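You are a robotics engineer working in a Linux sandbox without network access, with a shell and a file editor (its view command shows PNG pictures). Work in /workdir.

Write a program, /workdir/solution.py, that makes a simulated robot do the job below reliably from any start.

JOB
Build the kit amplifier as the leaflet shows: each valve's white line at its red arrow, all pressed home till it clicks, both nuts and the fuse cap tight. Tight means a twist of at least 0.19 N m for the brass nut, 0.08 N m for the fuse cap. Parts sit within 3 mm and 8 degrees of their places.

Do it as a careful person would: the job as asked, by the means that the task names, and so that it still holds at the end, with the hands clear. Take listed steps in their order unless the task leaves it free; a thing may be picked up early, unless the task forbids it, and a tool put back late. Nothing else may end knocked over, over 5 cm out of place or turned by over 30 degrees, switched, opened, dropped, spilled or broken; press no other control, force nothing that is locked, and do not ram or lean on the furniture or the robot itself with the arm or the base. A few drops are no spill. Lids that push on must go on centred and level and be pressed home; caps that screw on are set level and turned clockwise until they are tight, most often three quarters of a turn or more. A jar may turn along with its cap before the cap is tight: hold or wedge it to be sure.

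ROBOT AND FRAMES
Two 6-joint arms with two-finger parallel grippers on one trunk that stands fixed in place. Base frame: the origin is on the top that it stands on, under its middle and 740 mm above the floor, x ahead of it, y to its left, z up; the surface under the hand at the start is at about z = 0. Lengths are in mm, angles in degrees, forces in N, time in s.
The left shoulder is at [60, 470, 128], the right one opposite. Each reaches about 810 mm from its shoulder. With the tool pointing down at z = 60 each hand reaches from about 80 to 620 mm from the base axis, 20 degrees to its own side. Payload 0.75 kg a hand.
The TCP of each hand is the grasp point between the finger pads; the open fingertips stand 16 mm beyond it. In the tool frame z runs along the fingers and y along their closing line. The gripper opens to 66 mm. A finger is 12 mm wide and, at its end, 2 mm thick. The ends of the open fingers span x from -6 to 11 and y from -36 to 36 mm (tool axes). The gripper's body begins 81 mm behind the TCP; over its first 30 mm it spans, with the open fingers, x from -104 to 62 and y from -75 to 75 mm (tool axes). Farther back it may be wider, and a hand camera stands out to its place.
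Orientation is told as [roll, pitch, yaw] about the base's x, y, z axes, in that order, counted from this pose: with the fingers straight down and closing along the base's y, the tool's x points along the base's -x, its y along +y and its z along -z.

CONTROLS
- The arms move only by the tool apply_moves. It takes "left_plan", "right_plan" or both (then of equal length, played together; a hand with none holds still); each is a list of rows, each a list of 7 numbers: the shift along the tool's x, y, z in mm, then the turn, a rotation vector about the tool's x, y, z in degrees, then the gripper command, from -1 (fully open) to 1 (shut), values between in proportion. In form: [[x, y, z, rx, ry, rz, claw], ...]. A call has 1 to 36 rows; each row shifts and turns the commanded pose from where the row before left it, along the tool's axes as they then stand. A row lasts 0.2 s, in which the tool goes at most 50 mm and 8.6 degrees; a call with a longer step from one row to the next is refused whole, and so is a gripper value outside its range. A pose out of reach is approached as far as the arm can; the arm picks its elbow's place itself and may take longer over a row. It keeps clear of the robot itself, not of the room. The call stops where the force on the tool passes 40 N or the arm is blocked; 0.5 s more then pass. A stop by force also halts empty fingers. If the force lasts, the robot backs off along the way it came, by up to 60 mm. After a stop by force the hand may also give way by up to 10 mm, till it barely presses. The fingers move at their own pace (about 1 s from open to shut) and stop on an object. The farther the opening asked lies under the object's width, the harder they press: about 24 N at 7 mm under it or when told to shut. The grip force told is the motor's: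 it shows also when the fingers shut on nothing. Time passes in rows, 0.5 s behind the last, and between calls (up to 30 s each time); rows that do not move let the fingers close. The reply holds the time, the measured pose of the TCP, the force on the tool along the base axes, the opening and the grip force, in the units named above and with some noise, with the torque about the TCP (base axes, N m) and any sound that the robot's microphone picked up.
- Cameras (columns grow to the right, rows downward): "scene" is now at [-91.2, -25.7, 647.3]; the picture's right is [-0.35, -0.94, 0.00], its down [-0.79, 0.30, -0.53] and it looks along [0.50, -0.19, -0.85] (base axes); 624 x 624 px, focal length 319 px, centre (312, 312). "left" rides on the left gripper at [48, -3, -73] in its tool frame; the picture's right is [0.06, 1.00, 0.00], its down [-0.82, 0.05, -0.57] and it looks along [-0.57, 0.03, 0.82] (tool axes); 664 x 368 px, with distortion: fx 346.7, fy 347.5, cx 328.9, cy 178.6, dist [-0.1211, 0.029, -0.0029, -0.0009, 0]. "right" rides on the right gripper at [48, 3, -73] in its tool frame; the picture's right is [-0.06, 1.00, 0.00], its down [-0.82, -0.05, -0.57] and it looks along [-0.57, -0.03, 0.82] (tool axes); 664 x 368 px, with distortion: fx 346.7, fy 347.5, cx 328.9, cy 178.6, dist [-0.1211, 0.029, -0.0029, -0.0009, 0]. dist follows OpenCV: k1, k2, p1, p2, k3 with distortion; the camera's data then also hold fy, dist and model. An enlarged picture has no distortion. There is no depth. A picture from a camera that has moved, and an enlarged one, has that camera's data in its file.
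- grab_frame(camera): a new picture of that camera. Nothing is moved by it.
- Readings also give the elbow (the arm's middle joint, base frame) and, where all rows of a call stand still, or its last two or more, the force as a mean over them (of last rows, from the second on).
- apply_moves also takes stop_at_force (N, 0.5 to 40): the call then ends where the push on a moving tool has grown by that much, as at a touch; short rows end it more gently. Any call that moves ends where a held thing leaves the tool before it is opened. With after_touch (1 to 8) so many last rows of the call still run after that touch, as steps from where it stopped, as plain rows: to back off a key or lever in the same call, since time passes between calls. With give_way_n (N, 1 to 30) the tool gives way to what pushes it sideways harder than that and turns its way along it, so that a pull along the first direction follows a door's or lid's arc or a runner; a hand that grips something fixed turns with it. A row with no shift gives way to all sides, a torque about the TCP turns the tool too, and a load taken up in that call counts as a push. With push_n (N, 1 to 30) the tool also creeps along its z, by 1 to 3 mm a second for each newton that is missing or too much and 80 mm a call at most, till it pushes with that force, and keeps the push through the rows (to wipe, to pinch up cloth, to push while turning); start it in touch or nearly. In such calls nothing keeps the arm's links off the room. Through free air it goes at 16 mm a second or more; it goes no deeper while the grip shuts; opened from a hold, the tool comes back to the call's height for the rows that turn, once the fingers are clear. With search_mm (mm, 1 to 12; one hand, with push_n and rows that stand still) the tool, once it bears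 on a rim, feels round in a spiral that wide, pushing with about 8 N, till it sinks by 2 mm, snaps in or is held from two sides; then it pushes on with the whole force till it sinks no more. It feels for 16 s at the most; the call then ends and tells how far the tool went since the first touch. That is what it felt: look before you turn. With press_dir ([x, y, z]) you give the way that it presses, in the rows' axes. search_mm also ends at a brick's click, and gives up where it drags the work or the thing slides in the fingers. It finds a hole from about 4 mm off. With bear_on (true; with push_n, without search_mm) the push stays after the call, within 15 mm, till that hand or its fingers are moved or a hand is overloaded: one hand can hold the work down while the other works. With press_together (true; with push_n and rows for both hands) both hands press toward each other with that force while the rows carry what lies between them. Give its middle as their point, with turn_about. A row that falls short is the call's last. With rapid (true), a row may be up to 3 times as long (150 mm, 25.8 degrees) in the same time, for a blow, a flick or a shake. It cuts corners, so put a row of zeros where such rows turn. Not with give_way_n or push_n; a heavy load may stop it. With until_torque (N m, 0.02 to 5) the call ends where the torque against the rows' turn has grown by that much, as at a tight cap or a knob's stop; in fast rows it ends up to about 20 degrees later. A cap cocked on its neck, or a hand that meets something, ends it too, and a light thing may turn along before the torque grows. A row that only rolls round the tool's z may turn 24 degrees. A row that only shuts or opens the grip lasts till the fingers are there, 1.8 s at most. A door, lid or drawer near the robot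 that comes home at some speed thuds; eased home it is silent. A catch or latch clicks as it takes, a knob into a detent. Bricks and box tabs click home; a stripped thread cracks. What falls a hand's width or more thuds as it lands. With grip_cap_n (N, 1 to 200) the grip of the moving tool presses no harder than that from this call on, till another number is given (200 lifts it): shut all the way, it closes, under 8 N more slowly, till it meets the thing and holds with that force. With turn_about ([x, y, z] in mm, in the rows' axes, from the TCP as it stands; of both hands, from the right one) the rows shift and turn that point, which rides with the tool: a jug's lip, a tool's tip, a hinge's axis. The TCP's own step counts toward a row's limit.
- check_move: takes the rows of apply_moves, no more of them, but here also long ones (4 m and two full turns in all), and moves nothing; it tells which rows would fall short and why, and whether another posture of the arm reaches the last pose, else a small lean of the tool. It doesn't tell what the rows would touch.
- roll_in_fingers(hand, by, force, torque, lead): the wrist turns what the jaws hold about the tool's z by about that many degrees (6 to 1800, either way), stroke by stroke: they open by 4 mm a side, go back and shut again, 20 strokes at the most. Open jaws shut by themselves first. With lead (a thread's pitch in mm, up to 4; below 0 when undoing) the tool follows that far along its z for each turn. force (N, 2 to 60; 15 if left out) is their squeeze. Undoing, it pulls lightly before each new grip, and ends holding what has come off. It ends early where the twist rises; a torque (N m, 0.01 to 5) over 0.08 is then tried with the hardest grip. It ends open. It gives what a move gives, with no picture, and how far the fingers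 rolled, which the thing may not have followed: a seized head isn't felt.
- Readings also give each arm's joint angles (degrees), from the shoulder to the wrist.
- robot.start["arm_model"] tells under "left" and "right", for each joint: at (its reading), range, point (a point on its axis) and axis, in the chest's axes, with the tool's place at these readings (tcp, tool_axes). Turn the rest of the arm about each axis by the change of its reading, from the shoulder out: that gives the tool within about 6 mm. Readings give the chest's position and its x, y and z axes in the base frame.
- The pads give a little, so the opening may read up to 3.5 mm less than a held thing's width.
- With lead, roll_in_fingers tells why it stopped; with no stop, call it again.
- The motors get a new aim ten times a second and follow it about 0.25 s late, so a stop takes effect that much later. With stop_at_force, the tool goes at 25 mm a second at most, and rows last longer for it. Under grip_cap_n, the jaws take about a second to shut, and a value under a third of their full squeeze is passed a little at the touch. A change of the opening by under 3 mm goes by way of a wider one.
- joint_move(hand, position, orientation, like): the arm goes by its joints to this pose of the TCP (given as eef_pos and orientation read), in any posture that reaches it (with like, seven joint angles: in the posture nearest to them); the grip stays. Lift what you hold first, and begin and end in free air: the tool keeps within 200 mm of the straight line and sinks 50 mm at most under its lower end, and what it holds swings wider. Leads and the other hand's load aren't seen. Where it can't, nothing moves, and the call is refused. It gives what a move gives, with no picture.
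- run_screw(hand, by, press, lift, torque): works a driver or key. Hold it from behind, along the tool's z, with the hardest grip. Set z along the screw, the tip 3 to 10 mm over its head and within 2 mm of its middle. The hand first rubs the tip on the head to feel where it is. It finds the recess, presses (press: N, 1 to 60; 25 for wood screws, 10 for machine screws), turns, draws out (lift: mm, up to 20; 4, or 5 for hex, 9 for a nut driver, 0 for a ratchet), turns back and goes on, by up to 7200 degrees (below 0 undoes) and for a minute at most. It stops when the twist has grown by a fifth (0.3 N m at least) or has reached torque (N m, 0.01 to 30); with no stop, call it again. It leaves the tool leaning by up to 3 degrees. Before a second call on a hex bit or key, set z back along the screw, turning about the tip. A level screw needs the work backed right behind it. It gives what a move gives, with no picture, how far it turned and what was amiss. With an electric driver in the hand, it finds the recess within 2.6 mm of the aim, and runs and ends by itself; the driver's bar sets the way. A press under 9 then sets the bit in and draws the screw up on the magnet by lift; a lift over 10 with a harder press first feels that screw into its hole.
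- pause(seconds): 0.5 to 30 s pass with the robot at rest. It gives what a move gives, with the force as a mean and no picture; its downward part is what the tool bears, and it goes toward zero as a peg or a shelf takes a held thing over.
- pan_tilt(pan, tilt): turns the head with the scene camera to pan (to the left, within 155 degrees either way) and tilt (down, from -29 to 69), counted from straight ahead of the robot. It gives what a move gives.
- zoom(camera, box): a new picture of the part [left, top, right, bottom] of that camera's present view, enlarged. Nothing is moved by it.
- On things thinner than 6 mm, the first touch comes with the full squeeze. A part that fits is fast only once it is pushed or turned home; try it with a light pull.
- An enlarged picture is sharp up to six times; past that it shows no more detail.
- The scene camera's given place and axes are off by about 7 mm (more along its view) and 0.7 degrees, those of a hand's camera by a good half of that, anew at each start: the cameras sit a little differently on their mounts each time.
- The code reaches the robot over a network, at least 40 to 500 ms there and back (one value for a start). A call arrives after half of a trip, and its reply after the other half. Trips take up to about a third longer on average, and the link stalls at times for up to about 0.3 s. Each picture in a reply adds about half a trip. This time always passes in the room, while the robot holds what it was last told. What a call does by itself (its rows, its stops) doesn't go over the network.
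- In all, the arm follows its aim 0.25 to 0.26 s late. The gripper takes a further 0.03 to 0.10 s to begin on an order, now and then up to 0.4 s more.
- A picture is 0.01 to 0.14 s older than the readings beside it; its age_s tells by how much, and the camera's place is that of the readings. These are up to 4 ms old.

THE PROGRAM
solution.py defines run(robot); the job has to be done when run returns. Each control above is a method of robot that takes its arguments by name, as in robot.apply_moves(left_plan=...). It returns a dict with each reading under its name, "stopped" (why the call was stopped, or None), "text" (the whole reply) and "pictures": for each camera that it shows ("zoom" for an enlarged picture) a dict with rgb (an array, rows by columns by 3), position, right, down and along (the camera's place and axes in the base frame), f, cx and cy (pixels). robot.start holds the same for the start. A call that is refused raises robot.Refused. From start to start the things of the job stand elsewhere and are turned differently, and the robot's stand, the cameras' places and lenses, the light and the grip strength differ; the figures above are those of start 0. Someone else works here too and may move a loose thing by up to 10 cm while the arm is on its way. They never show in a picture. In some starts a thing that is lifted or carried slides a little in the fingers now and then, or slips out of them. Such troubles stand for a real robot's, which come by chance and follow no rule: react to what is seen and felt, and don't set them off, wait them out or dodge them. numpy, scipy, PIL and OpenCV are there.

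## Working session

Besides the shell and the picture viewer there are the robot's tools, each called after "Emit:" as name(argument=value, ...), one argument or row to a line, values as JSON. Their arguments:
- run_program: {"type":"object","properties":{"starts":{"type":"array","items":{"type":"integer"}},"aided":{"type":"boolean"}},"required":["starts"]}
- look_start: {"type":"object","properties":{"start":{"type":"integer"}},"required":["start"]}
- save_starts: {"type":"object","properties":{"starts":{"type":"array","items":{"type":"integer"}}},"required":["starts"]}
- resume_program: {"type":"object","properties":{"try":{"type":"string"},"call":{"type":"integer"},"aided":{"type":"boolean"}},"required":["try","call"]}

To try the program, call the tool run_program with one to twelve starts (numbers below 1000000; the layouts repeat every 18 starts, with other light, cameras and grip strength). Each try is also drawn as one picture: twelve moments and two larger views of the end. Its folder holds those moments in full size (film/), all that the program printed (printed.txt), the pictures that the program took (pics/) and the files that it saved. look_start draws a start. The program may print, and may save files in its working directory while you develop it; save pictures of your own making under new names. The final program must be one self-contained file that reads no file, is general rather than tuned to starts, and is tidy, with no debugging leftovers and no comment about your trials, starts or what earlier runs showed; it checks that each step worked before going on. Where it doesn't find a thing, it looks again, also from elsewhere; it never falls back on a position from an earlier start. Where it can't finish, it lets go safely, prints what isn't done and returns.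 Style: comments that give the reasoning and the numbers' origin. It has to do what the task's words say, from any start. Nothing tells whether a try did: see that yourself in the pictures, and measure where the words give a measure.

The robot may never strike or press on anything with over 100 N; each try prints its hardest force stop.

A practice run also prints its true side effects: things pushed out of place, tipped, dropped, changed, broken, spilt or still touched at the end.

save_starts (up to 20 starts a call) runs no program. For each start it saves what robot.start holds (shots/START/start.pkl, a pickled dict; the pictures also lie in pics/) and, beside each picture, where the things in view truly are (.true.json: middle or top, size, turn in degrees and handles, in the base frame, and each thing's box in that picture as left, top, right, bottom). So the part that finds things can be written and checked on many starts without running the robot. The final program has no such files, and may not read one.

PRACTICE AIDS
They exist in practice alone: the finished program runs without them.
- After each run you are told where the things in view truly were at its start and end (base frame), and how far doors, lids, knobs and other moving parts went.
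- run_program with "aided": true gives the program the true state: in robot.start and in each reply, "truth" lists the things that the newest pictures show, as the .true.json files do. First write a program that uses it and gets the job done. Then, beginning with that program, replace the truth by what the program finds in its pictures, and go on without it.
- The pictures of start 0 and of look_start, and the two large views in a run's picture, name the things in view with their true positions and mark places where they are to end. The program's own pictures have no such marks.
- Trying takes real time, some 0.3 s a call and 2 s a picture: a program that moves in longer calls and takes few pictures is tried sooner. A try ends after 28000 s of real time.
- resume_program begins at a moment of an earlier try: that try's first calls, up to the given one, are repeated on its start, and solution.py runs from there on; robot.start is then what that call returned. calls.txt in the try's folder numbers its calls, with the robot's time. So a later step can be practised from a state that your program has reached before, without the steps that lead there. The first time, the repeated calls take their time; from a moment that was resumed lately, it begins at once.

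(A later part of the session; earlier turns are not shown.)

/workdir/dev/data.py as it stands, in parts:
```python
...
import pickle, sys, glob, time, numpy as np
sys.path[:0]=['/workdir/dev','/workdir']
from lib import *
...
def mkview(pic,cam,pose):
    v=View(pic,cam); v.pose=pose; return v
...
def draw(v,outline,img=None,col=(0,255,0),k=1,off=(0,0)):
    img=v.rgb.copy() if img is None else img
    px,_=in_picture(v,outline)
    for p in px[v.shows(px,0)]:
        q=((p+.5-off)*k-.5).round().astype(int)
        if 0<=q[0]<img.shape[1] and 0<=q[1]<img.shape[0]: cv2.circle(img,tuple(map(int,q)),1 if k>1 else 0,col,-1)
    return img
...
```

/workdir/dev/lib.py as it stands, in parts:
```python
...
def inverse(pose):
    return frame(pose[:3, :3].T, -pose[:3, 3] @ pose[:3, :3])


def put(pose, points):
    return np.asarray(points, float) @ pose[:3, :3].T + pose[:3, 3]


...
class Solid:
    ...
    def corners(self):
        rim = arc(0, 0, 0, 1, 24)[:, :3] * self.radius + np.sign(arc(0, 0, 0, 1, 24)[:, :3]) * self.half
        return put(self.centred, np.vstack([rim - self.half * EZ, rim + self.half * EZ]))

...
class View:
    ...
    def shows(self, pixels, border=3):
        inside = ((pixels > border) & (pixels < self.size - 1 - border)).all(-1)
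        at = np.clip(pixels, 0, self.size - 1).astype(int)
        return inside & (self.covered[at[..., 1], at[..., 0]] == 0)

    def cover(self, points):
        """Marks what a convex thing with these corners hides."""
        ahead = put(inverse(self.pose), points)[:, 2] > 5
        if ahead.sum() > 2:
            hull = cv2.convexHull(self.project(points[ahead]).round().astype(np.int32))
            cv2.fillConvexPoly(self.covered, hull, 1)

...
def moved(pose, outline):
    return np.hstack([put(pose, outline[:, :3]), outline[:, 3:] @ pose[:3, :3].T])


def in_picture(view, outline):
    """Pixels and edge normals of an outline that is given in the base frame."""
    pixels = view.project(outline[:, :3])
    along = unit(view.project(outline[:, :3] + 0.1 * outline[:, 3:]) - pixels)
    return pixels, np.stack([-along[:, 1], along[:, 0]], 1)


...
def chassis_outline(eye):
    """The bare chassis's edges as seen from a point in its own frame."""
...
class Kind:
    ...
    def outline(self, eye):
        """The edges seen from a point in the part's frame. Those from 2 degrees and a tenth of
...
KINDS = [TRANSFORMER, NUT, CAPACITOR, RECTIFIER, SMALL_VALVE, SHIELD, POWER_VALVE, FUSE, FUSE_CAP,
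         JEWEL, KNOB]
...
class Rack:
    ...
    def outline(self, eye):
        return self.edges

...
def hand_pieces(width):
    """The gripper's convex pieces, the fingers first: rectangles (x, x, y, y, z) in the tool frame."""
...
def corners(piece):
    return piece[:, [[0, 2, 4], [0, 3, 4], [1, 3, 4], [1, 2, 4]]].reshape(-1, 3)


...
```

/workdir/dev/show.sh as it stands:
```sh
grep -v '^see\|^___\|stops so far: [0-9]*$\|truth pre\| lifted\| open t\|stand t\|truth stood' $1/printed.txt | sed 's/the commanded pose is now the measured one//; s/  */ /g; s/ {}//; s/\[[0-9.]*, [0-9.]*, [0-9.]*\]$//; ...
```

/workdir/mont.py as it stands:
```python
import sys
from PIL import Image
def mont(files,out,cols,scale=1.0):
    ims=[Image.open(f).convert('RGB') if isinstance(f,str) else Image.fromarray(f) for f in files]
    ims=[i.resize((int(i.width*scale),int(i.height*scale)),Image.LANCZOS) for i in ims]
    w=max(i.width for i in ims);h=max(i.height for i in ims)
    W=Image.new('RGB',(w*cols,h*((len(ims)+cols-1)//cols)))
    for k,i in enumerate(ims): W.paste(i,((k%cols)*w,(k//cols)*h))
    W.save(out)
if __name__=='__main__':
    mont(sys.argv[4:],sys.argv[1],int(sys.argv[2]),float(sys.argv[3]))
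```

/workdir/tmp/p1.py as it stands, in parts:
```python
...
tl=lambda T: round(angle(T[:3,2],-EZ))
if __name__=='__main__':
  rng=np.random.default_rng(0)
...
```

Emit:
run_program(
  starts=[9,10,13,14],
  aided=true,
)

```text
start 9: the program ran to its end; ended at 1052 s after 436 calls; force stops 0; side effects: none; picture: runs/015_start9/film.png
truly, at the start (base frame, mm): amplifier chassis middle [310.0, -70.0, 54.0], turned -90.0 degrees; output transformer middle [37.0, 200.0, 22.0], turned -52.0 degrees; output transformer middle [170.0, -100.0, 22.0], turned -1.0 degrees; fuse middle [310.0, -421.0, 20.0], turned -90.0 degrees; brass nut middle [81.0, -3.0, 7.0], turned -164.0 degrees; brass nut middle [374.0, 163.0, 7.0], turned 66.0 degrees; plug-in capacitor middle [460.0, 50.0, 29.0], turned -106.0 degrees; plug-in capacitor middle [457.0, -164.0, 29.0], turned -48.0 degrees; rectifier valve middle [528.0, -367.0, 51.0], turned 145.0 degrees; small valve middle [310.0, -289.0, 37.0], turned -110.0 degrees; small valve middle [310.0, -355.0, 37.0], turned -60.0 degrees; valve shield middle [455.0, -286.0, 24.0], turned 53.0 degrees; valve shield middle [422.0, -504.0, 24.0], turned 82.0 degrees; power valve middle [357.0, -277.0, 48.0], turned 129.0 degrees; power valve middle [473.0, -471.0, 48.0], turned -9.0 degrees; fuse cap middle [197.0, -424.0, 15.0], turned 117.0 degrees
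truly, at the end (base frame, mm): amplifier chassis middle [324.0, -87.0, 54.0], turned -85.0 degrees; output transformer middle [372.0, 30.0, 72.0], turned -164.0 degrees; output transformer middle [391.0, -194.0, 72.0], turned -38.0 degrees; fuse middle [310.0, -421.0, 20.0], turned -90.0 degrees; brass nut middle [391.0, -195.0, 100.0], turned -111.0 degrees; brass nut middle [373.0, 31.0, 107.0], turned 139.0 degrees; plug-in capacitor middle [460.0, 50.0, 29.0], turned -106.0 degrees; plug-in capacitor middle [457.0, -164.0, 29.0], turned -48.0 degrees; rectifier valve middle [528.0, -367.0, 51.0], turned 145.0 degrees; small valve middle [310.0, -289.0, 37.0], turned -110.0 degrees; small valve middle [310.0, -355.0, 37.0], turned -60.0 degrees; valve shield middle [455.0, -286.0, 24.0], turned 53.0 degrees; valve shield middle [422.0, -504.0, 24.0], turned 82.0 degrees; power valve middle [357.0, -277.0, 48.0], turned 129.0 degrees; power valve middle [473.0, -471.0, 48.0], turned -9.0 degrees; fuse cap middle [197.0, -424.0, 15.0], turned 117.0 degrees
brass nut: the fingers do not hold the brass nut
brass nut: the fingers miss the brass nut
brass nut: the brass nut is not where it was seen
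brass nut: the brass nut is not where it was seen
brass nut: the brass nut is not where it was seen
brass nut: the brass nut is not where it was seen
brass nut: the brass nut is not where it was seen
Stopping: the brass nut is not where it was seen
Not done: brass nut
real 1453 cpu 185 sim 1051 calls 436

start 10: the program ran to its end; ended at 487 s after 256 calls; force stops 0; side effects: none; picture: runs/015_start10/film.png
truly, at the start (base frame, mm): amplifier chassis middle [285.0, -74.0, 54.0], turned -99.0 degrees; output transformer middle [370.0, 245.0, 22.0], turned 110.0 degrees; output transformer middle [298.0, 392.0, 22.0], turned 79.0 degrees; brass nut middle [113.0, 119.0, 7.0], turned -152.0 degrees; brass nut middle [4.0, 167.0, 7.0], turned 58.0 degrees; plug-in capacitor middle [203.0, 267.0, 29.0], turned -124.0 degrees; plug-in capacitor middle [509.0, 138.0, 29.0], turned 14.0 degrees; rectifier valve middle [345.0, -355.0, 57.0], turned -75.0 degrees; small valve middle [260.0, -289.0, 37.0], turned -110.0 degrees; small valve middle [105.0, -238.0, 29.0], turned -79.0 degrees; valve shield middle [89.0, -360.0, 24.0], turned -140.0 degrees; valve shield middle [298.0, -480.0, 24.0], turned -113.0 degrees; power valve middle [410.0, -309.0, 48.0], turned -6.0 degrees; power valve middle [457.0, -437.0, 48.0], turned 33.0 degrees; fuse cap middle [178.0, -389.0, 15.0], turned 78.0 degrees; pointer knob middle [395.0, 162.0, 10.0], turned 22.0 degrees
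truly, at the end (base frame, mm): amplifier chassis middle [285.0, -74.0, 54.0], turned -99.0 degrees; output transformer middle [370.0, 245.0, 22.0], turned 110.0 degrees; output transformer middle [298.0, 392.0, 22.0], turned 79.0 degrees; fuse middle [260.0, -421.0, 20.0], turned -90.0 degrees; brass nut middle [113.0, 119.0, 7.0], turned -152.0 degrees; brass nut middle [4.0, 167.0, 7.0], turned 58.0 degrees; plug-in capacitor middle [338.0, -136.0, 80.0], turned -22.0 degrees; plug-in capacitor middle [355.0, -33.0, 81.0], turned -24.0 degrees; rectifier valve middle [341.0, -82.0, 102.0], turned -99.0 degrees; small valve middle [260.0, -289.0, 37.0], turned -110.0 degrees; small valve middle [105.0, -238.0, 29.0], turned -79.0 degrees; valve shield middle [89.0, -360.0, 24.0], turned -140.0 degrees; valve shield middle [298.0, -480.0, 24.0], turned -113.0 degrees; power valve middle [289.0, 27.0, 99.0], turned -99.0 degrees; power valve middle [258.0, -171.0, 99.0], turned -99.0 degrees; fuse cap middle [178.0, -389.0, 15.0], turned 78.0 degrees
real 629 cpu 46 sim 487 calls 256

start 13: the program ran to its end; ended at 279 s after 143 calls; force stops 0; side effects: none; picture: runs/015_start13/film.png
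truly, at the start (base frame, mm): amplifier chassis middle [297.0, -33.0, 54.0], turned -87.0 degrees; output transformer middle [445.0, 49.0, 22.0], turned -88.0 degrees; output transformer middle [263.0, 360.0, 22.0], turned 131.0 degrees; fuse middle [310.0, -371.0, 20.0], turned -90.0 degrees; brass nut middle [217.0, 183.0, 7.0], turned 82.0 degrees; brass nut middle [21.0, 191.0, 7.0], turned 67.0 degrees; plug-in capacitor middle [99.0, 13.0, 29.0], turned 29.0 degrees; plug-in capacitor middle [392.0, 246.0, 29.0], turned 142.0 degrees; rectifier valve middle [475.0, -280.0, 51.0], turned 38.0 degrees; small valve middle [310.0, -239.0, 37.0], turned -110.0 degrees; small valve middle [235.0, -317.0, 29.0], turned 117.0 degrees; valve shield middle [84.0, -205.0, 24.0], turned 20.0 degrees; valve shield middle [148.0, -119.0, 24.0], turned -60.0 degrees; power valve middle [457.0, -192.0, 48.0], turned -70.0 degrees; power valve middle [536.0, -384.0, 48.0], turned 126.0 degrees; fuse cap middle [256.0, -397.0, 15.0], turned -94.0 degrees
truly, at the end (base frame, mm): amplifier chassis middle [297.0, -33.0, 54.0], turned -87.0 degrees; output transformer middle [445.0, 49.0, 22.0], turned -88.0 degrees; output transformer middle [263.0, 360.0, 22.0], turned 131.0 degrees; fuse middle [310.0, -371.0, 20.0], turned -90.0 degrees; brass nut middle [217.0, 183.0, 7.0], turned 82.0 degrees; brass nut middle [21.0, 191.0, 7.0], turned 67.0 degrees; plug-in capacitor middle [99.0, 13.0, 29.0], turned 29.0 degrees; plug-in capacitor middle [392.0, 246.0, 29.0], turned 142.0 degrees; rectifier valve middle [475.0, -280.0, 51.0], turned 38.0 degrees; small valve middle [291.0, -68.0, 79.0], turned -88.0 degrees; small valve middle [287.0, 2.0, 80.0], turned -84.0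 degrees; valve shield middle [291.0, -68.0, 75.0], turned -58.0 degrees; valve shield middle [287.0, 2.0, 74.0], turned 153.0 degrees; power valve middle [457.0, -192.0, 48.0], turned -70.0 degrees; power valve middle [536.0, -384.0, 48.0], turned 126.0 degrees; fuse cap middle [256.0, -397.0, 15.0], turned -94.0 degrees
real 377 cpu 39 sim 278 calls 143

start 14: the program ran to its end; ended at 362 s after 233 calls; force stops 0; side effects: ak fuse is still touched; picture: runs/015_start14/film.png
truly, at the start (base frame, mm): amplifier chassis middle [310.0, -70.0, 54.0], turned -90.0 degrees; output transformer middle [123.0, -109.0, 22.0], turned 43.0 degrees; output transformer middle [414.0, 222.0, 22.0], turned -45.0 degrees; brass nut middle [109.0, -19.0, 7.0], turned 168.0 degrees; brass nut middle [186.0, 162.0, 7.0], turned -63.0 degrees; plug-in capacitor middle [120.0, 116.0, 29.0], turned -69.0 degrees; plug-in capacitor middle [92.0, 175.0, 29.0], turned -84.0 degrees; rectifier valve middle [546.0, -289.0, 51.0], turned 102.0 degrees; small valve middle [310.0, -289.0, 37.0], turned -110.0 degrees; small valve middle [310.0, -355.0, 37.0], turned -60.0 degrees; valve shield middle [230.0, -522.0, 24.0], turned -7.0 degrees; valve shield middle [168.0, -329.0, 24.0], turned -151.0 degrees; power valve middle [359.0, -272.0, 48.0], turned -117.0 degrees; power valve middle [466.0, -480.0, 48.0], turned 115.0 degrees; fuse cap middle [173.0, -413.0, 15.0], turned 48.0 degrees; pointer knob middle [212.0, 231.0, 10.0], turned -84.0 degrees
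truly, at the end (base frame, mm): amplifier chassis middle [310.0, -70.0, 54.0], turned -90.0 degrees; output transformer middle [123.0, -109.0, 22.0], turned 43.0 degrees; output transformer middle [414.0, 222.0, 22.0], turned -45.0 degrees; fuse middle [296.0, -472.0, 259.0], turned -130.0 degrees; brass nut middle [109.0, -19.0, 7.0], turned 168.0 degrees; brass nut middle [186.0, 162.0, 7.0], turned -63.0 degrees; plug-in capacitor middle [120.0, 116.0, 29.0], turned -69.0 degrees; plug-in capacitor middle [92.0, 175.0, 29.0], turned -84.0 degrees; rectifier valve middle [546.0, -289.0, 51.0], turned 102.0 degrees; small valve middle [310.0, -289.0, 37.0], turned -110.0 degrees; small valve middle [310.0, -355.0, 37.0], turned -60.0 degrees; valve shield middle [230.0, -522.0, 24.0], turned -7.0 degrees; valve shield middle [168.0, -329.0, 24.0], turned -151.0 degrees; power valve middle [359.0, -272.0, 48.0], turned -117.0 degrees; power valve middle [466.0, -480.0, 48.0], turned 115.0 degrees; fuse cap middle [173.0, -413.0, 15.0], turned 48.0 degrees
fuse: the chassis is not where it was seen
fuse: the chassis is not where it was seen
fuse: the chassis is not where it was seen
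fuse: the chassis is not where it was seen
fuse: the chassis is not where it was seen
fuse: the chassis is not where it was seen
fuse: the chassis is not where it was seen
Stopping: the chassis is not where it was seen
Not done: fuse
Not done: fuse cap
Not done: lamp lens
Not done: pointer knob
real 523 cpu 76 sim 362 calls 233
```

```bash
cd /workdir; sed 's/stopped in row//; s/the force on the tool/force/' runs/015_start9/log.txt | cut -c1-210 | sed -n '12,135p'
```

```text
  62.6 #29 SURVEY
  62.6 #31    chassis scene sup 0.83 hits 528 [ 1.6  0.2  0.1  0.   0.  -0.2]  () 
  62.6 #39    missing [] racks 3 leaflets 2 fallen [] min score 0.62
  62.6 #39 PICK transformer right at [ 166.2 -101.4   22. ] lean 0 tilt 0 open 66.0 score 0.82
  98.0 #41    look locate 0.67 moved(tool) [ 0.9 -0.8 -0.1] turn 0.0 w 65.9 true-mine [ 0.1 -0.1 -0.1] yaw -1 tilt 0 z [0.0, 44.0]
 112.6 #50    look check_hold 0.70 moved(tool) [ 0.5  0.1 -0.4] turn 0.8 w 55.9 true-mine [-0.   0.5 -0.2] yaw -1 tilt 0 z [21.0, 65.0]
 112.6 #50 MOUNT transformer [113.  58.]
 117.4 #52    look check_hold 0.76 moved(tool) [ 1.4  0.1 -0.7] turn 0.6 w 55.9 true-mine [ 0.3  1.2 -1.5] yaw -2 tilt 1 z [115.0, 160.0]
 117.4 #53    chassis right sup 0.81 hits 178 [-0.1 -0.3 -0.   0.   0.   0.1]  (False,) False
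 125.3 #57      hover(4) [-0.2  0.7 61.5  0.7 -0.   0.3] F [1.0, 1.1, -4.7] [0.04, 0.02, -0.08] w 55.9 
 128.0 #58      lower 51 [ 0.7  0.3 57.9  0.6 -0.2 -0.1] F [-1.4, -3.2, 2.5] [-0.16, -0.02, 0.02] w 55.9 
 135.8 #59       [apply_moves] the right tool went since the first touch: [-0.1, -1.0, -17.3] |  2 (right hand): it sank and bears again, or is held from two sides
 135.8 #59      press 8 {'search_mm': 5} [ 1.1 -0.5 40.6  0.8  0.1  0.3] F [-2.74, -2.61, 5.84] [-0.03, 0.05, 0.0] w 55.1 unsynced
 137.9 #60      press 5  [ 0.9 -0.2 27.4  1.3  0.   0.3] F [0.81, 1.02, -1.39] [-0.14, 0.14, 0.06] w 55.1 unsynced
 137.9 #61    look check_hold 0.74 moved(tool) [-0.1  0.1 -0.2] turn 0.9 w 55.1 true-mine [-0.1  1.8 -1.5] yaw -1 tilt 2 z [75.0, 121.0]
 137.9 #61    inserted False [] tool lean 1
 141.8 #62      lower 68  F [-3.8, -3.8, -7.2] [-0.04, -0.04, -0.02] w 55.1 unsynced
 142.9 #64    look check_hold 0.77 moved(tool) [ 0.1 -0.4  0. ] turn 0.7 w 55.1 true-mine [-0.7  1.1 -1.2] yaw -2 tilt 1 z [124.0, 170.0]
 142.9 #65    chassis right sup 0.77 hits 135 [-0.3  0.1 -0.   0.  -0.   0.1]  (False,) False
 152.3 #70      hover(5) [ 0.2  0.5 61.9  0.  -0.   0.1] F [3.0, 3.0, -4.1] [-0.07, 0.07, -0.03] w 55.1 
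 155.2 #71      lower 51 [ 0.9  0.  53.1  0.3 -0.2 -0. ] F [-1.2, -1.2, -5.3] [0.04, -0.02, -0.04] w 55.1 
 160.3 #72      lower -2 [ 1.2 -1.   1.4 -0.3 -0.1 -0.1] F [-1.4, -2.3, 0.8] [-0.03, 0.01, -0.1] w 55.1 
 162.4 #73      press 5  [ 1.2 -0.7  1.  -0.2 -0.  -0.1] F [-2.76, -2.22, 4.19] [-0.05, -0.04, -0.01] w 55.1 unsynced
 162.4 #74    look check_hold 0.72 moved(tool) [ 0.   0.3 -0.2] turn 0.3 w 55.1 true-mine [-0.6  1.  -1.2] yaw -2 tilt 0 z [50.0, 94.0]
 162.4 #74    inserted True [] tool lean 1
 168.0 #78    chassis right sup 0.83 hits 380 [ 0.4 -0.1  0.1  0.   0.  -0.1]  () 
 168.0 #78    mounted true-mine [ 1. -0.  0.] yaw 47 tilt 0 z [50.0, 94.0] likeness 0.74
 168.0 #78 PICK transformer left at [ 34.3 198.8  22. ] lean 0 tilt 0 open 66.0 score 0.84
 179.9 #81    look locate 0.79 moved(tool) [-0.6  0.3  0. ] turn 0.0 w 66.2 true-mine [0.8 0.3 0.1] yaw -52 tilt 0 z [0.0, 44.0]
 190.4 #87    look check_hold 0.77 moved(tool) [-0.6  0.6 -0.6] turn 0.3 w 52.8 true-mine [ 0.4 -0.6 -0.9] yaw -52 tilt 1 z [21.0, 66.0]
 190.4 #87 MOUNT transformer [-113.   58.]
 197.5 #89    look check_hold 0.77 moved(tool) [ 1.  -0.4  0. ] turn 0.1 w 53.0 true-mine [-0.2 -0.4 -0.7] yaw -52 tilt 1 z [117.0, 162.0]
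 197.5 #90    chassis left sup 0.82 hits 207 [-0.6  0.5 -0.3  0.   0.  -0. ]  (False,) False
 206.6 #95      hover(5) [-1.2  0.9 62.7  1.4  0.1 -0.3] F [1.7, -1.1, -4.9] [-0.07, -0.03, -0.05] w 52.9 
 209.5 #96      lower 51 [ 0.1  0.  53.   0.3  0.   0.1] F [-3.3, 4.1, -7.0] [0.02, -0.1, 0.0] w 52.9 
 214.6 #97      lower -2 [-0.3  0.4  1.3  0.4  0.   0. ] F [0.6, -0.5, -2.9] [0.19, 0.08, -0.01] w 52.6 
 216.6 #98      press 5  [-0.2  0.6  1.3  0.7 -0.1  0. ] F [1.63, -2.01, 2.64] [0.16, 0.16, -0.06] w 52.6 unsynced
 216.6 #99    look check_hold 0.73 moved(tool) [ 0.1 -0.1 -0.3] turn 0.8 w 52.6 true-mine [-0.9 -1.6 -1.3] yaw -51 tilt 0 z [50.0, 95.0]
 216.6 #99    inserted True [] tool lean 1
 221.8 #103    chassis left sup 0.84 hits 385 [-0.5  0.1 -0.4 -0.   0.1  0.1]  () 
 221.8 #103    mounted true-mine [-0. -1. -0.] yaw -81 tilt 0 z [50.0, 94.0] likeness 0.76
 221.8 #103 PICK brass nut left at [372.  161.7   6.5] lean 0 tilt 12 open 43.0 score 0.87
 228.8 #105    look locate 0.70 moved(tool) [-0.1  0.8  0. ] turn 0.0 w 42.9 true-mine [ 0.3 -0.2  0.5] yaw 66 tilt 0 z [0.0, 13.0]
 241.8 #113    look check_hold 0.69 moved(tool) [-2.1 -0.1 -0.4] turn 1.0 w 22.9 true-mine [-0.4  0.2 -0.5] yaw 53 tilt 0 z [24.0, 37.0]
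 241.8 #113 MOUNT brass nut [-113.   58.]
 247.4 #114 RECOVER Trouble('the fingers do not hold the brass nut') ['build', 'advance', 'deliver', 'mount', 'check_hold', 'feel_hold']
 250.9 #116 SURVEY
 255.2 #119    chassis scene sup 0.87 hits 507 [-0.1  0.3 -0.2  0.   0.   0. ]  () 
 255.2 #127    missing ['brass nut'] racks 3 leaflets 2 fallen [] min score 0.62
 255.2 #127 PICK brass nut right at [78.  -4.4  6.5] lean 0 tilt 12 open 43.0 score 0.79
 284.3 #129    look locate 0.69 moved(tool) [-1.1  0.5 -0.3] turn 0.0 w 43.3 true-mine [-0.2 -0.   0.4] yaw -164 tilt 0 z [0.0, 13.0]
 297.1 #137    look check_hold 0.48 moved(tool) [-0.1 -0.2 -0.4] turn 0.1 w 24.3 true-mine [-0.  -0.8 -0.8] yaw -164 tilt 0 z [28.0, 41.0]
 297.1 #137 MOUNT brass nut [113.  58.]
 304.0 #139    look check_hold 0.63 moved(tool) [-2.6  0.1 -0.9] turn 0.5 w 22.7 true-mine [ 0.2  0.6 -1.3] yaw -178 tilt 1 z [116.0, 130.0]
 304.0 #140    chassis right sup 0.88 hits 123 [ 0.  -0.4  0.4 -0.   0.   0.1]  (False,) False
 308.5 #142      hover(2) [-0.2 -0.1 12.5 -0.1 -0.1 -0.1] F [-1.8, -1.9, -1.3] [0.08, -0.06, 0.01] w 22.7 
 311.4 #143      lower 1 [-0.7  0.1  1.4  0.1  0.1 -0.2] F [0.0, -1.0, -0.2] [0.12, 0.2, 0.09] w 22.7 
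 313.1 #144      lower -2 [-0.7  0.1  1.2 -0.   0.2 -0.2] F [-0.2, -1.1, 3.1] [-0.06, 0.2, -0.1] w 22.7 
 315.1 #145      press 5  [-0.7  0.1  1.2 -0.   0.2 -0.1] F [-0.43, 0.68, 8.52] [-0.17, 0.27, 0.02] w 22.7 unsynced
 315.1 #146    look check_hold 0.67 moved(tool) [-0.   0.  -0.2] turn 0.5 w 22.7 true-mine [ 0.2  0.6 -1.8] yaw -178 tilt 0 z [100.0, 113.0]
 315.1 #146    inserted True [] tool lean 13
 320.4 #150    chassis right sup 0.83 hits 258 [ 0.  -0.9  0.2 -0.1  0.   0. ]  () 
 320.4 #150    mounted true-mine [ 0.  -0.   0.9] yaw 22 tilt 0 z [100.0, 113.0] likeness 0.82
 320.4 #150 TIGHTEN brass nut right span 280 open 43.0 tilt 0
 324.1 #152    chassis right sup 0.73 hits 181 [-0.4 -0.2 -0.3  0.  -0.   0. ]  (False,) False
 340.9 #157     stroke 15 q7 -113 -> 167 M [0.06, 0.08, -0.03] F [-0.4, 0.9, -0.6] w 22.9 off [ 0.3 -0.2  0.2]
 368.3 #167     stroke 15 q7 -113 -> 167 M [-0.1, -0.1, -0.05] F [1.5, 1.3, -0.4] w 23.2 off [0.7 0.7 0.7]
 389.5 #173     stroke 15 q7 -113 -> 167 M [-0.07, 0.1, 0.13] F [5.2, 3.6, 0.5] w 23.0 off [0.7 1.1 1.1]
 415.1 #182     stroke 15 q7 -113 -> 167 M [0.02, -0.17, 0.13] F [2.3, 2.2, 0.0] w 22.8 off [0.7 0.8 0.4]
 438.2 #189     stroke 15 q7 -113 -> 167 M [-0.1, 0.13, 0.1] F [6.0, 4.6, 2.2] w 23.0 off [0.6 0.8 1.1]
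 457.3 #195     stroke 13 q7 -113 -> 127 M [-0.15, 0.06, -0.01] F [2.6, 5.0, 0.1] w 23.0 off [-0.   1.   0.6]
 475.3 #201     stroke 33 q7 -114 -> 15 M [-0.15, 0.08, 0.08] F [0.7, 0.5, 1.8] w 24.9 off [0.2 0.2 1.6]
 490.8 #206     stroke 33 q7 -113 -> 14 M [-0.17, 0.08, 0.1] F [1.3, 0.0, 0.0] w 23.3 off [0.  0.2 1.5]
 510.7 #213     stroke 33 q7 -114 -> 15 M [0.18, -0.04, 0.14] F [-1.0, -2.3, -0.3] w 22.9 off [0.9 0.5 0.8]
 533.4 #221     stroke 33 q7 -113 -> 15 M [-0.19, 0.09, 0.03] F [2.1, 2.0, 2.0] w 23.3 off [-0.8 -0.6  1.4]
 549.5 #226     stroke 33 q7 -113 -> 14 M [0.14, 0.07, 0.4] F [0.4, -1.6, 0.5] w 23.3 off [0.8 0.3 1. ]
 566.7 #231     stroke 33 q7 -113 -> 15 M [-0.24, 0.16, 0.06] F [-14.9, -14.4, 10.3] w 0.0 off [-9.1 -9.6  2.3]
 576.6 #236       [apply_moves]  4 (right hand): the torque grew by the amount asked
 576.6 #236     stroke 33 q7 -113 -> -108 M [0.0, -0.01, -0.15] F [0.5, 0.5, 0.9] w 23.4 off [0.7 4.6 1.5]
 595.0 #246       [apply_moves]  13 (right hand): the torque grew by the amount asked
 595.0 #246     stroke 33 q7 -113 -> -68 M [-0.31, 0.02, -0.09] F [2.8, 5.3, 2.1] w 0.0 off [-9.4 18.2  2.2]
 613.0 #254       [apply_moves]  31 (right hand): the held thing left the tool
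 613.0 #254     stroke 33 q7 -113 -> -2 M [-0.09, 0.12, -0.11] F [0.8, 0.9, 1.8] w 0.1 off [ -6.5 -11.7   2.5]
 629.3 #262       [apply_moves]  17 (right hand): the held thing left the tool
 629.3 #262     stroke 33 q7 -113 -> -54 M [-0.02, 0.06, -0.08] F [1.8, 1.1, 1.1] w 0.0 off [-3.  18.1  2.8]
 647.4 #270       [apply_moves]  30 (right hand): the held thing left the tool
 647.4 #270     stroke 33 q7 -113 -> -4 M [-0.01, 0.12, -0.08] F [1.1, 0.2, 4.2] w 0.0 off [ -5.5 -14.    1.8]
 663.8 #279       [apply_moves]  11 (right hand): the held thing left the tool
 663.8 #279     stroke 33 q7 -113 -> -81 M [-0.04, 0.1, -0.1] F [2.5, 1.0, -0.5] w 0.0 off [-9.2 15.1  1.7]
 678.3 #287       [apply_moves]  10 (right hand): the held thing left the tool
 678.3 #287     stroke 33 q7 -114 -> -83 M [-0.04, 0.05, -0.07] F [1.2, 2.2, 0.6] w 0.0 off [-9.4 14.6  1.5]
 689.6 #293       [apply_moves]  11 (right hand): the held thing left the tool
 689.6 #293     stroke 33 q7 -113 -> -82 M [-0.08, 0.08, -0.08] F [1.1, 0.9, 1.2] w 0.0 off [-9.4 14.5  1.8]
 705.1 #301       [apply_moves]  18 (right hand): the held thing left the tool
 705.1 #301     stroke 33 q7 -113 -> -54 M [-0.07, 0.01, -0.08] F [1.2, 2.0, 0.7] w 0.2 off [-1.3 16.3  3.2]
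 721.9 #308       [apply_moves]  30 (right hand): the held thing left the tool
 721.9 #308     stroke 33 q7 -113 -> -6 M [-0.02, 0.03, -0.07] F [1.5, 1.0, 1.0] w 0.0 off [7.5 4.  1.8]
 737.3 #317 RECOVER Trouble('the fingers miss the brass nut') ['build', 'advance', 'tighten']
 740.7 #319 SURVEY
 746.8 #322    chassis scene sup 0.84 hits 491 [16.5 14.4  0.   0.  -0.   4.6]  () 
 746.8 #330    missing [] racks 3 leaflets 2 fallen ['brass nut'] min score 0.62
 746.8 #330 TIGHTEN brass nut right span 280 open 43.0 tilt 0
 774.6 #332    chassis right sup 0.69 hits 173 [ 0.1 -0.4  0.   0.  -0.   0. ]  (False,) False
 787.7 #339       [apply_moves]  9 (right hand): the held thing left the tool
 787.7 #339     stroke 15 q7 -121 -> -80 M [0.01, 0.0, -0.07] F [-2.0, -1.7, -0.9] w 0.0 off [  9.3 -11.5   1.2]
 800.3 #346       [apply_moves]  8 (right hand): the held thing left the tool
 800.3 #346     stroke 15 q7 -121 -> -80 M [-0.07, 0.05, -0.1] F [1.0, 1.3, 0.2] w 0.2 off [ 10.3 -11.1   1.4]
 814.5 #354       [apply_moves]  10 (right hand): the held thing left the tool
 814.5 #354     stroke 15 q7 -121 -> -76 M [-0.01, 0.01, -0.07] F [0.1, -0.2, 0.0] w 0.1 off [  9.7 -11.5   1.9]
 829.8 #363       [apply_moves]  8 (right hand): the held thing left the tool
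 829.8 #363     stroke 15 q7 -121 -> -80 M [-0.07, 0.02, -0.08] F [0.7, 0.1, -0.2] w 0.1 off [ 10.2 -11.2   2.4]
 841.9 #370       [apply_moves]  7 (right hand): the torque grew by the amount asked
 841.9 #370     stroke 15 q7 -120 -> -97 M [-0.12, 0.02, -0.07] F [2.2, 0.0, 1.2] w 0.2 off [ 11.5 -10.2   1.9]
 846.8 #374    tightened true-mine [-0.6 -0.5 -0.5] yaw -26 tilt 0 z [94.0, 107.0]
 846.8 #374 PICK brass nut left at [376.7  71.1  63.2] lean 85 tilt 25 open 43.0 score 0.67
 863.2 #377    look locate -0.22 moved(tool) [  5.  -10.7   8.3] turn 0.2 w 42.8 true-mine [-16.3 -33.2  43.7] yaw 38 tilt 0 z [100.0, 113.0]
 863.2 #378 RECOVER Trouble('the brass nut is not where it was seen') ['build', 'advance', 'deliver', 'pick', 'locate']
 863.2 #378 SURVEY
 874.2 #381    chassis scene sup 0.85 hits 499 [ 0.1  0.1  0.1  0.   0.  -0. ]  () 
 874.2 #389    missing [] racks 3 leaflets 2 fallen ['brass nut'] min score 0.62
 874.2 #389 PICK brass nut left at [222.1  58.1  63.4] lean 89 tilt 45 open 43.0 score 0.70
 909.0 #391    look locate -0.00 moved(tool) [-5.9 -8.1 -8.5] turn 0.2 w 42.8 no truth
 909.0 #392 RECOVER Trouble('the brass nut is not where it was seen') ['build', 'advance', 'deliver', 'pick', 'locate']
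 909.0 #392 SURVEY
```

```bash
cd /workdir; sed 's/stopped in row//; s/the force on the tool/force/' runs/015_start14/log.txt | cut -c1-210 | sed -n '12,50p'
```

```text
  51.7 #29 SURVEY
  51.7 #31    chassis scene sup 0.85 hits 542 [ 0.9  0.7 -0.   0.  -0.   0.4]  () 
  51.7 #39    missing [] racks 3 leaflets 2 fallen [] min score 0.61
  51.7 #39 PICK fuse right at [ 312.9 -419.2   20. ] lean 0 tilt 0 open 24.0 score 0.64
  72.7 #41    look locate 0.67 moved(tool) [ 0.4 -0.3  0. ] turn 0.0 w 24.1 true-mine [ 0.4 -0.6 -0. ] yaw -90 tilt 0 z [4.0, 36.0]
  79.7 #46    look check_hold 0.44 moved(tool) [7.1 1.4 0. ] turn 0.2 w 5.4 true-mine [ 0.1 -7.4 -0.4] yaw -90 tilt 0 z [28.0, 60.0]
  79.7 #46 MOUNT fuse [115. -68.]
  86.2 #48    look check_hold 0.10 moved(tool) [-0.  -0.1 -0. ] turn 0.1 w 5.4 true-mine [ 4.3  5.5 -0.3] yaw -90 tilt 0 z [79.0, 111.0]
  86.2 #49    chassis right sup 0.38 hits 42 [ 0.  -0.7  0.3 -0.  -0.   0.1] UNSOUND (False,) False
  86.2 #49    chassis right sup 0.40 hits 43 [ 0.  -0.7  0.2 -0.  -0.   0.1] UNSOUND (True,) False
  86.2 #49 RECOVER Trouble('the chassis is not where it was seen') ['build', 'advance', 'deliver', 'mount', 'sight_chassis']
  88.7 #50 SET DOWN [ 225. -305.    0.]
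  96.8 #52    look check_hold 0.31 moved(tool) [-5.3 -2.   0. ] turn 0.1 w 5.4 true-mine [ 0.  -1.9 -0.2] yaw -90 tilt 0 z [13.0, 45.0]
 100.7 #54      lower -3  F [-1.1, -2.2, 8.6] [-0.11, 0.13, 0.07] w 5.4 
 103.5 #57    look <lambda> 0.64 moved(tool) [-2.3  0.3 -0. ] turn 0.0 w 24.1 true-mine [ 0.6  0.2 -0. ] yaw -90 tilt 0 z [0.0, 32.0]
 103.5 #57 SURVEY
 108.5 #60    chassis scene sup 0.84 hits 539 [ 0. -0.  0. -0. -0. -0.]  () 
 108.5 #68    missing [] racks 3 leaflets 2 fallen [] min score 0.61
 108.5 #68 PICK fuse right at [ 226.7 -303.9   16. ] lean 0 tilt 0 open 24.0 score 0.64
 119.4 #70    look locate 0.67 moved(tool) [-1.7 -1.6 -0. ] turn 0.0 w 24.1 true-mine [0.6 0.3 0. ] yaw -90 tilt 0 z [0.0, 32.0]
 126.0 #75    look check_hold 0.36 moved(tool) [ 0.2 -0.1  0. ] turn 0.1 w 5.2 true-mine [-0.  -0.5 -0.6] yaw -90 tilt 1 z [24.0, 57.0]
 126.0 #75 MOUNT fuse [115. -68.]
 132.0 #77    look check_hold 0.55 moved(tool) [-0.3 -0.8 -0. ] turn 0.2 w 5.1 true-mine [-0.4  0.3  0.1] yaw -90 tilt 2 z [77.0, 109.0]
 132.0 #78    chassis right sup 0.35 hits 31 [-0.8 -1.  -0.4  0.   0.   0.2] UNSOUND (False,) False
 132.0 #78    chassis right sup 0.33 hits 30 [-0.8 -1.  -0.4 -0.   0.   0.2] UNSOUND (True,) False
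 132.0 #78 RECOVER Trouble('the chassis is not where it was seen') ['build', 'advance', 'deliver', 'mount', 'sight_chassis']
 134.4 #79 SET DOWN [ 105. -215.    0.]
 141.3 #81    look check_hold 0.55 moved(tool) [-0.6 -0.7  0.1] turn 0.2 w 5.1 true-mine [-0.1 -0.9 -0.6] yaw -90 tilt 1 z [15.0, 47.0]
 144.9 #83      lower -3  F [0.1, -2.2, 7.8] [-0.05, -0.03, 0.03] w 5.1 
 147.7 #86    look <lambda> 0.63 moved(tool) [ 0.4  1.6 -0. ] turn 0.0 w 24.5 true-mine [-0.1 -0.   0. ] yaw -90 tilt 0 z [0.0, 32.0]
 147.7 #86 SURVEY
 154.7 #89    chassis scene sup 0.84 hits 535 [ 0. -0.  0. -0. -0.  0.]  () 
 154.7 #97    missing [] racks 3 leaflets 2 fallen [] min score 0.61
 154.7 #97 PICK fuse right at [ 106.3 -213.1   16. ] lean 0 tilt 0 open 24.0 score 0.64
 168.2 #99    look locate 0.66 moved(tool) [-1.  -2.1  0. ] turn 0.0 w 24.5 true-mine [-0.3  0.6  0. ] yaw -90 tilt 0 z [0.0, 32.0]
 177.3 #106    look check_hold 0.37 moved(tool) [-0.2  0.  -0. ] turn 0.2 w 4.8 true-mine [0.3 0.4 0.3] yaw -90 tilt 0 z [25.0, 57.0]
 177.3 #106 MOUNT fuse [115. -68.]
 182.2 #108    look check_hold 0.47 moved(tool) [-0.2  0.1 -0. ] turn 0.1 w 4.8 true-mine [-0.6 -0.4  1.2] yaw -90 tilt 0 z [80.0, 112.0]
 182.2 #109    chassis right sup 0.34 hits 32 [-0.  -0.6  0.1 -0.  -0.   0.2] UNSOUND (False,) False
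```

```bash
cd /workdir; cat > dev/pv.py <<'E'
"""pv.py RUN n n n : montage of logged pictures with the fits drawn"""
import sys; sys.path[:0]=['/workdir/dev']
from data import *
def load(run): return pickle.load(open('/workdir/runs/%s/pics.pkl'%run,'rb'))
def pview(p):
    pic=dict(p['p']); pic['rgb']=cv2.imdecode(pic['png'],1); v=mkview(pic,p['cam'],p['pose'])
    for name,(pose,w) in p['tool'].items():
        if p['cam'] in('scene',name):
            for h in hand_pieces(w)[:None if p['cam']=='scene' else 2]: v.cover(put(pose,corners(h)))
    return v
def render(p,dots=True):
    v=pview(p); img=v.rgb.copy()
    if dots:
        cs,_=cv2.findContours(v.covered,cv2.RETR_LIST,cv2.CHAIN_APPROX_SIMPLE); cv2.drawContours(img,cs,-1,(0,120,255),1)
        if 'seen' in p:
            k=KINDS[p['kind']]
            for pose,col in((p['guess'],(255,0,255)),(p['seen'],(0,255,0))):
                px,_=in_picture(v,moved(pose,k.outline(put(inverse(pose),v.eye))))
                for q in px[v.shows(px,0)]: cv2.circle(img,tuple(map(int,q.round())),1,col,-1)
        else: img=draw(v,moved(p['chassis'],chassis_outline(put(inverse(p['chassis']),v.eye))),img)
    cv2.putText(img,'%d %s'%(p['n'],p['tag']),(5,15),0,.5,(255,255,0),1); return img
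if __name__=='__main__':
    P=load(sys.argv[1]); dots=not os.environ.get('RAW'); ims=[render([p for p in P if p['n']==int(n)][-1],dots) for n in sys.argv[2:]]
    mont(ims,'/workdir/tmp/v.png',min(len(ims),int(os.environ.get('COLS',2))),float(os.environ.get('SC',1)))
E
python3 dev/pv.py 015_start14 46 49 77 78
python3 - <<'E'
import pickle
L=pickle.load(open('runs/015_start9/calls.pkl','rb'))
for c in L:
    if c['n'] in (113,114) or 219<=c['n']<=232:
        r=c['r']; a='left' if c['n']<200 else 'right'; print(c['n'],c['name'],c['by'][:3],len(c['kw'].get(a+'_plan',[])),r.get('t'),r.get(a+'_eef_pos'),r.get(a+'_joint angles',[0])[-1],r.get(a+'_moment'),r.get(a+'_width'),r.get(a+'_gripper_force'))
E
```

```text
113 zoom ['zoom', 'look', '_'] 0 None None 0 None None None
114 apply_moves ['send', 'play', 'follow'] 20 247.4 [368.8, 47.0, 134.0] -39.7 [-0.06, -0.06, -0.03] 22.9 32.6
219 apply_moves ['send', 'play', 'follow'] 3 521.2 [368.2, -179.2, 114.2] -113.2 [0.02, -0.05, -0.01] 42.9 0.1
220 apply_moves ['send', 'jaws', 'tighten'] 1 522.7 [368.8, -178.8, 114.5] -113.2 [-0.05, 0.02, -0.01] 23.4 33.2
221 apply_moves ['send', 'play', 'follow'] 35 533.4 [367.0, -179.4, 114.2] 14.7 [-0.19, 0.09, 0.03] 23.3 33.4
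222 apply_moves ['send', 'jaws', 'tighten'] 1 534.9 [367.2, -179.2, 114.1] 14.7 [-0.05, 0.05, 0.03] 43.2 0.2
223 apply_moves ['send', 'play', 'follow'] 12 538.2 [367.5, -179.7, 113.2] -112.9 [0.03, -0.11, -0.06] 43.2 0.0
224 apply_moves ['send', 'play', 'follow'] 3 539.7 [367.5, -178.8, 113.9] -113.1 [0.0, -0.09, -0.02] 43.2 0.0
225 apply_moves ['send', 'jaws', 'tighten'] 1 541.2 [367.2, -178.6, 113.9] -113.1 [0.08, -0.06, 0.01] 24.2 32.7
226 apply_moves ['send', 'play', 'follow'] 35 549.5 [368.6, -178.5, 113.8] 13.9 [0.14, 0.07, 0.4] 23.3 33.2
227 apply_moves ['send', 'jaws', 'tighten'] 1 551.0 [368.6, -178.5, 113.9] 14.8 [0.06, -0.03, 0.1] 43.3 0.0
228 apply_moves ['send', 'play', 'follow'] 12 554.2 [367.7, -178.8, 114.0] -113.2 [0.09, -0.05, -0.04] 43.3 0.1
229 apply_moves ['send', 'play', 'follow'] 3 555.7 [368.1, -178.5, 114.1] -113.2 [0.11, -0.05, -0.03] 43.3 0.0
230 apply_moves ['send', 'jaws', 'tighten'] 1 557.2 [368.0, -178.9, 114.2] -113.2 [-0.15, 0.07, -0.02] 24.2 33.2
231 apply_moves ['send', 'play', 'follow'] 35 566.7 [358.9, -188.6, 114.8] 14.7 [-0.24, 0.16, 0.06] 0.0 27.1
232 apply_moves ['send', 'jaws', 'tighten'] 1 568.5 [372.5, -204.9, 115.8] 13.8 [-0.09, 0.28, 0.34] 41.1 0.0
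```

View /workdir/tmp/v.png

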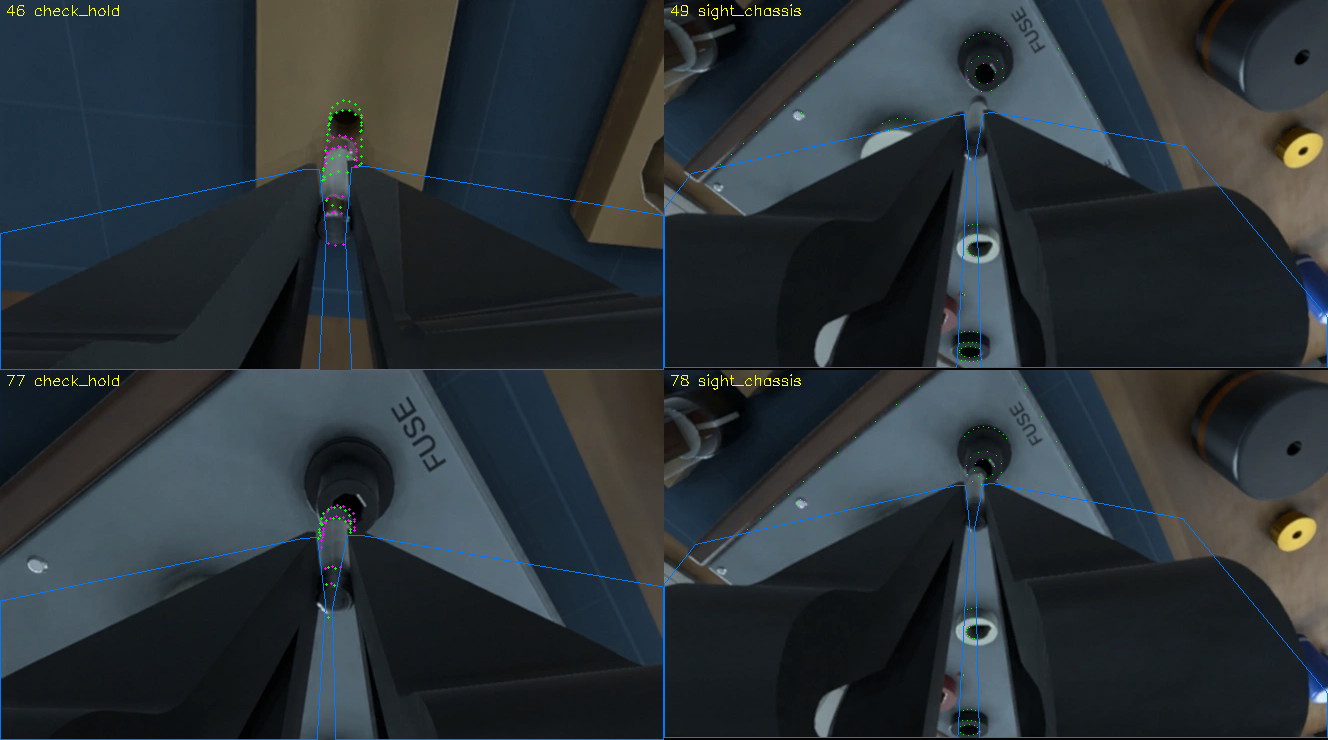

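```bash
cd /workdir; cat > solution.py <<'E'
import numpy as np
def run(robot):
    def go(rows,**k):
        r=robot.apply_moves(right_plan=rows,**k); return r
    def roll(d,c=1.0): return [0,0,0,0,0,d,c]
    def rep(tag,r):
        M=[r['right_moment'][2]]+[go([roll(0)])['right_moment'][2] for _ in range(2)]
        print(tag,'q7',r['right_joint angles'][-1],'M',M,'w',r['right_width'],'p',np.round(np.array(r['right_eef_pos'])-p0,1)[:2],(r['stopped'] or '')[:60],r.get('heard',''))
    p0=np.array(robot.start['right_eef_pos'])
    rep('0',go([roll(10)]*9))
    for i in range(22):
        r=go([roll(3)]); rep('',r)
        if r['right_width']<15: break
E
```

```text
(no output)
```

Emit:
resume_program(
  try="015_start9",
  call=225,
  aided=true,
)

```text
start 9: the program ran to its end; ended at 609 s after 69 calls; force stops 0; side effects: ak nut0 is still touched; picture: runs/016_start9/film.png
truly, at the start (base frame, mm): amplifier chassis middle [310.0, -70.0, 54.0], turned -90.0 degrees; output transformer middle [37.0, 200.0, 22.0], turned -52.0 degrees; output transformer middle [170.0, -100.0, 22.0], turned -1.0 degrees; fuse middle [310.0, -421.0, 20.0], turned -90.0 degrees; brass nut middle [81.0, -3.0, 7.0], turned -164.0 degrees; brass nut middle [374.0, 163.0, 7.0], turned 66.0 degrees; plug-in capacitor middle [460.0, 50.0, 29.0], turned -106.0 degrees; plug-in capacitor middle [457.0, -164.0, 29.0], turned -48.0 degrees; rectifier valve middle [528.0, -367.0, 51.0], turned 145.0 degrees; small valve middle [310.0, -289.0, 37.0], turned -110.0 degrees; small valve middle [310.0, -355.0, 37.0], turned -60.0 degrees; valve shield middle [455.0, -286.0, 24.0], turned 53.0 degrees; valve shield middle [422.0, -504.0, 24.0], turned 82.0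 degrees; power valve middle [357.0, -277.0, 48.0], turned 129.0 degrees; power valve middle [473.0, -471.0, 48.0], turned -9.0 degrees; fuse cap middle [197.0, -424.0, 15.0], turned 117.0 degrees
truly, at the end (base frame, mm): amplifier chassis middle [310.0, -70.0, 54.0], turned -90.0 degrees; output transformer middle [353.0, 22.0, 76.0], turned 144.0 degrees; output transformer middle [342.0, -163.0, 76.0], turned -5.0 degrees; brass nut middle [368.0, -183.0, 103.0], turned -173.0 degrees; brass nut middle [368.0, 43.0, 108.0], turned 136.0 degrees; plug-in capacitor middle [460.0, 50.0, 29.0], turned -106.0 degrees; plug-in capacitor middle [457.0, -164.0, 29.0], turned -48.0 degrees; rectifier valve middle [528.0, -367.0, 51.0], turned 145.0 degrees; small valve middle [310.0, -289.0, 37.0], turned -110.0 degrees; small valve middle [310.0, -355.0, 37.0], turned -60.0 degrees; valve shield middle [455.0, -286.0, 24.0], turned 53.0 degrees; valve shield middle [422.0, -504.0, 24.0], turned 82.0 degrees; power valve middle [357.0, -277.0, 48.0], turned 129.0 degrees; power valve middle [473.0, -471.0, 48.0], turned -9.0 degrees; fuse cap middle [197.0, -424.0, 15.0], turned 117.0 degrees; pointer knob middle [471.0, 198.0, 10.0], turned -99.0 degrees
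0 q7 -23.7 M [0.11, 0.1, 0.09] w 23.8 p [-1.6 -1. ]  
 q7 -21.0 M [0.17, 0.15, 0.11] w 23.7 p [-1.7 -1. ]  
 q7 -18.2 M [0.13, 0.13, 0.18] w 23.7 p [-1.8 -1. ]  
 q7 -15.1 M [0.13, 0.11, 0.13] w 23.7 p [-1.8 -1. ]  
 q7 -11.8 M [0.12, 0.06, 0.09] w 23.7 p [-1.9 -1. ]  
 q7 -9.2 M [0.15, 0.14, 0.17] w 23.3 p [-2. -1.]  
 q7 -6.1 M [0.16, 0.07, 0.1] w 23.3 p [-2.1 -0.9]  
 q7 -3.0 M [0.11, 0.1, 0.06] w 23.3 p [-2.1 -0.9]  
 q7 0.1 M [0.09, 0.1, 0.1] w 23.3 p [-2.4 -0.7]  
 q7 2.8 M [0.11, 0.16, 0.11] w 23.4 p [-2.4 -0.7]  
 q7 6.0 M [0.16, 0.12, 0.1] w 23.4 p [-2.5 -0.6]  
 q7 8.8 M [0.14, 0.13, 0.1] w 23.4 p [-2.5 -0.5]  
 q7 11.8 M [0.14, 0.13, 0.1] w 23.4 p [-2.5 -0.4]  
 q7 15.2 M [0.11, 0.11, 0.13] w 23.3 p [-2.5 -0.3]  
 q7 18.5 M [0.09, 0.1, 0.06] w 23.3 p [-2.6 -0.2]  
 q7 21.0 M [0.12, 0.15, 0.13] w 23.3 p [-2.5 -0.1]  
 q7 24.1 M [0.15, 0.13, 0.12] w 23.3 p [-2.5 -0.1]  
 q7 26.8 M [0.11, 0.14, 0.14] w 23.1 p [-2.5  0. ]  
 q7 29.8 M [0.12, 0.14, 0.11] w 23.1 p [-2.5  0.1]  
 q7 33.2 M [0.07, 0.08, 0.11] w 23.1 p [-2.5  0.2]  
 q7 36.1 M [0.14, 0.08, 0.07] w 23.1 p [-2.5  0.3]  
 q7 38.9 M [0.08, 0.12, 0.13] w 23.0 p [-2.5  0.4]  
 q7 42.1 M [0.09, 0.09, 0.07] w 23.0 p [-2.5  0.4]
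```

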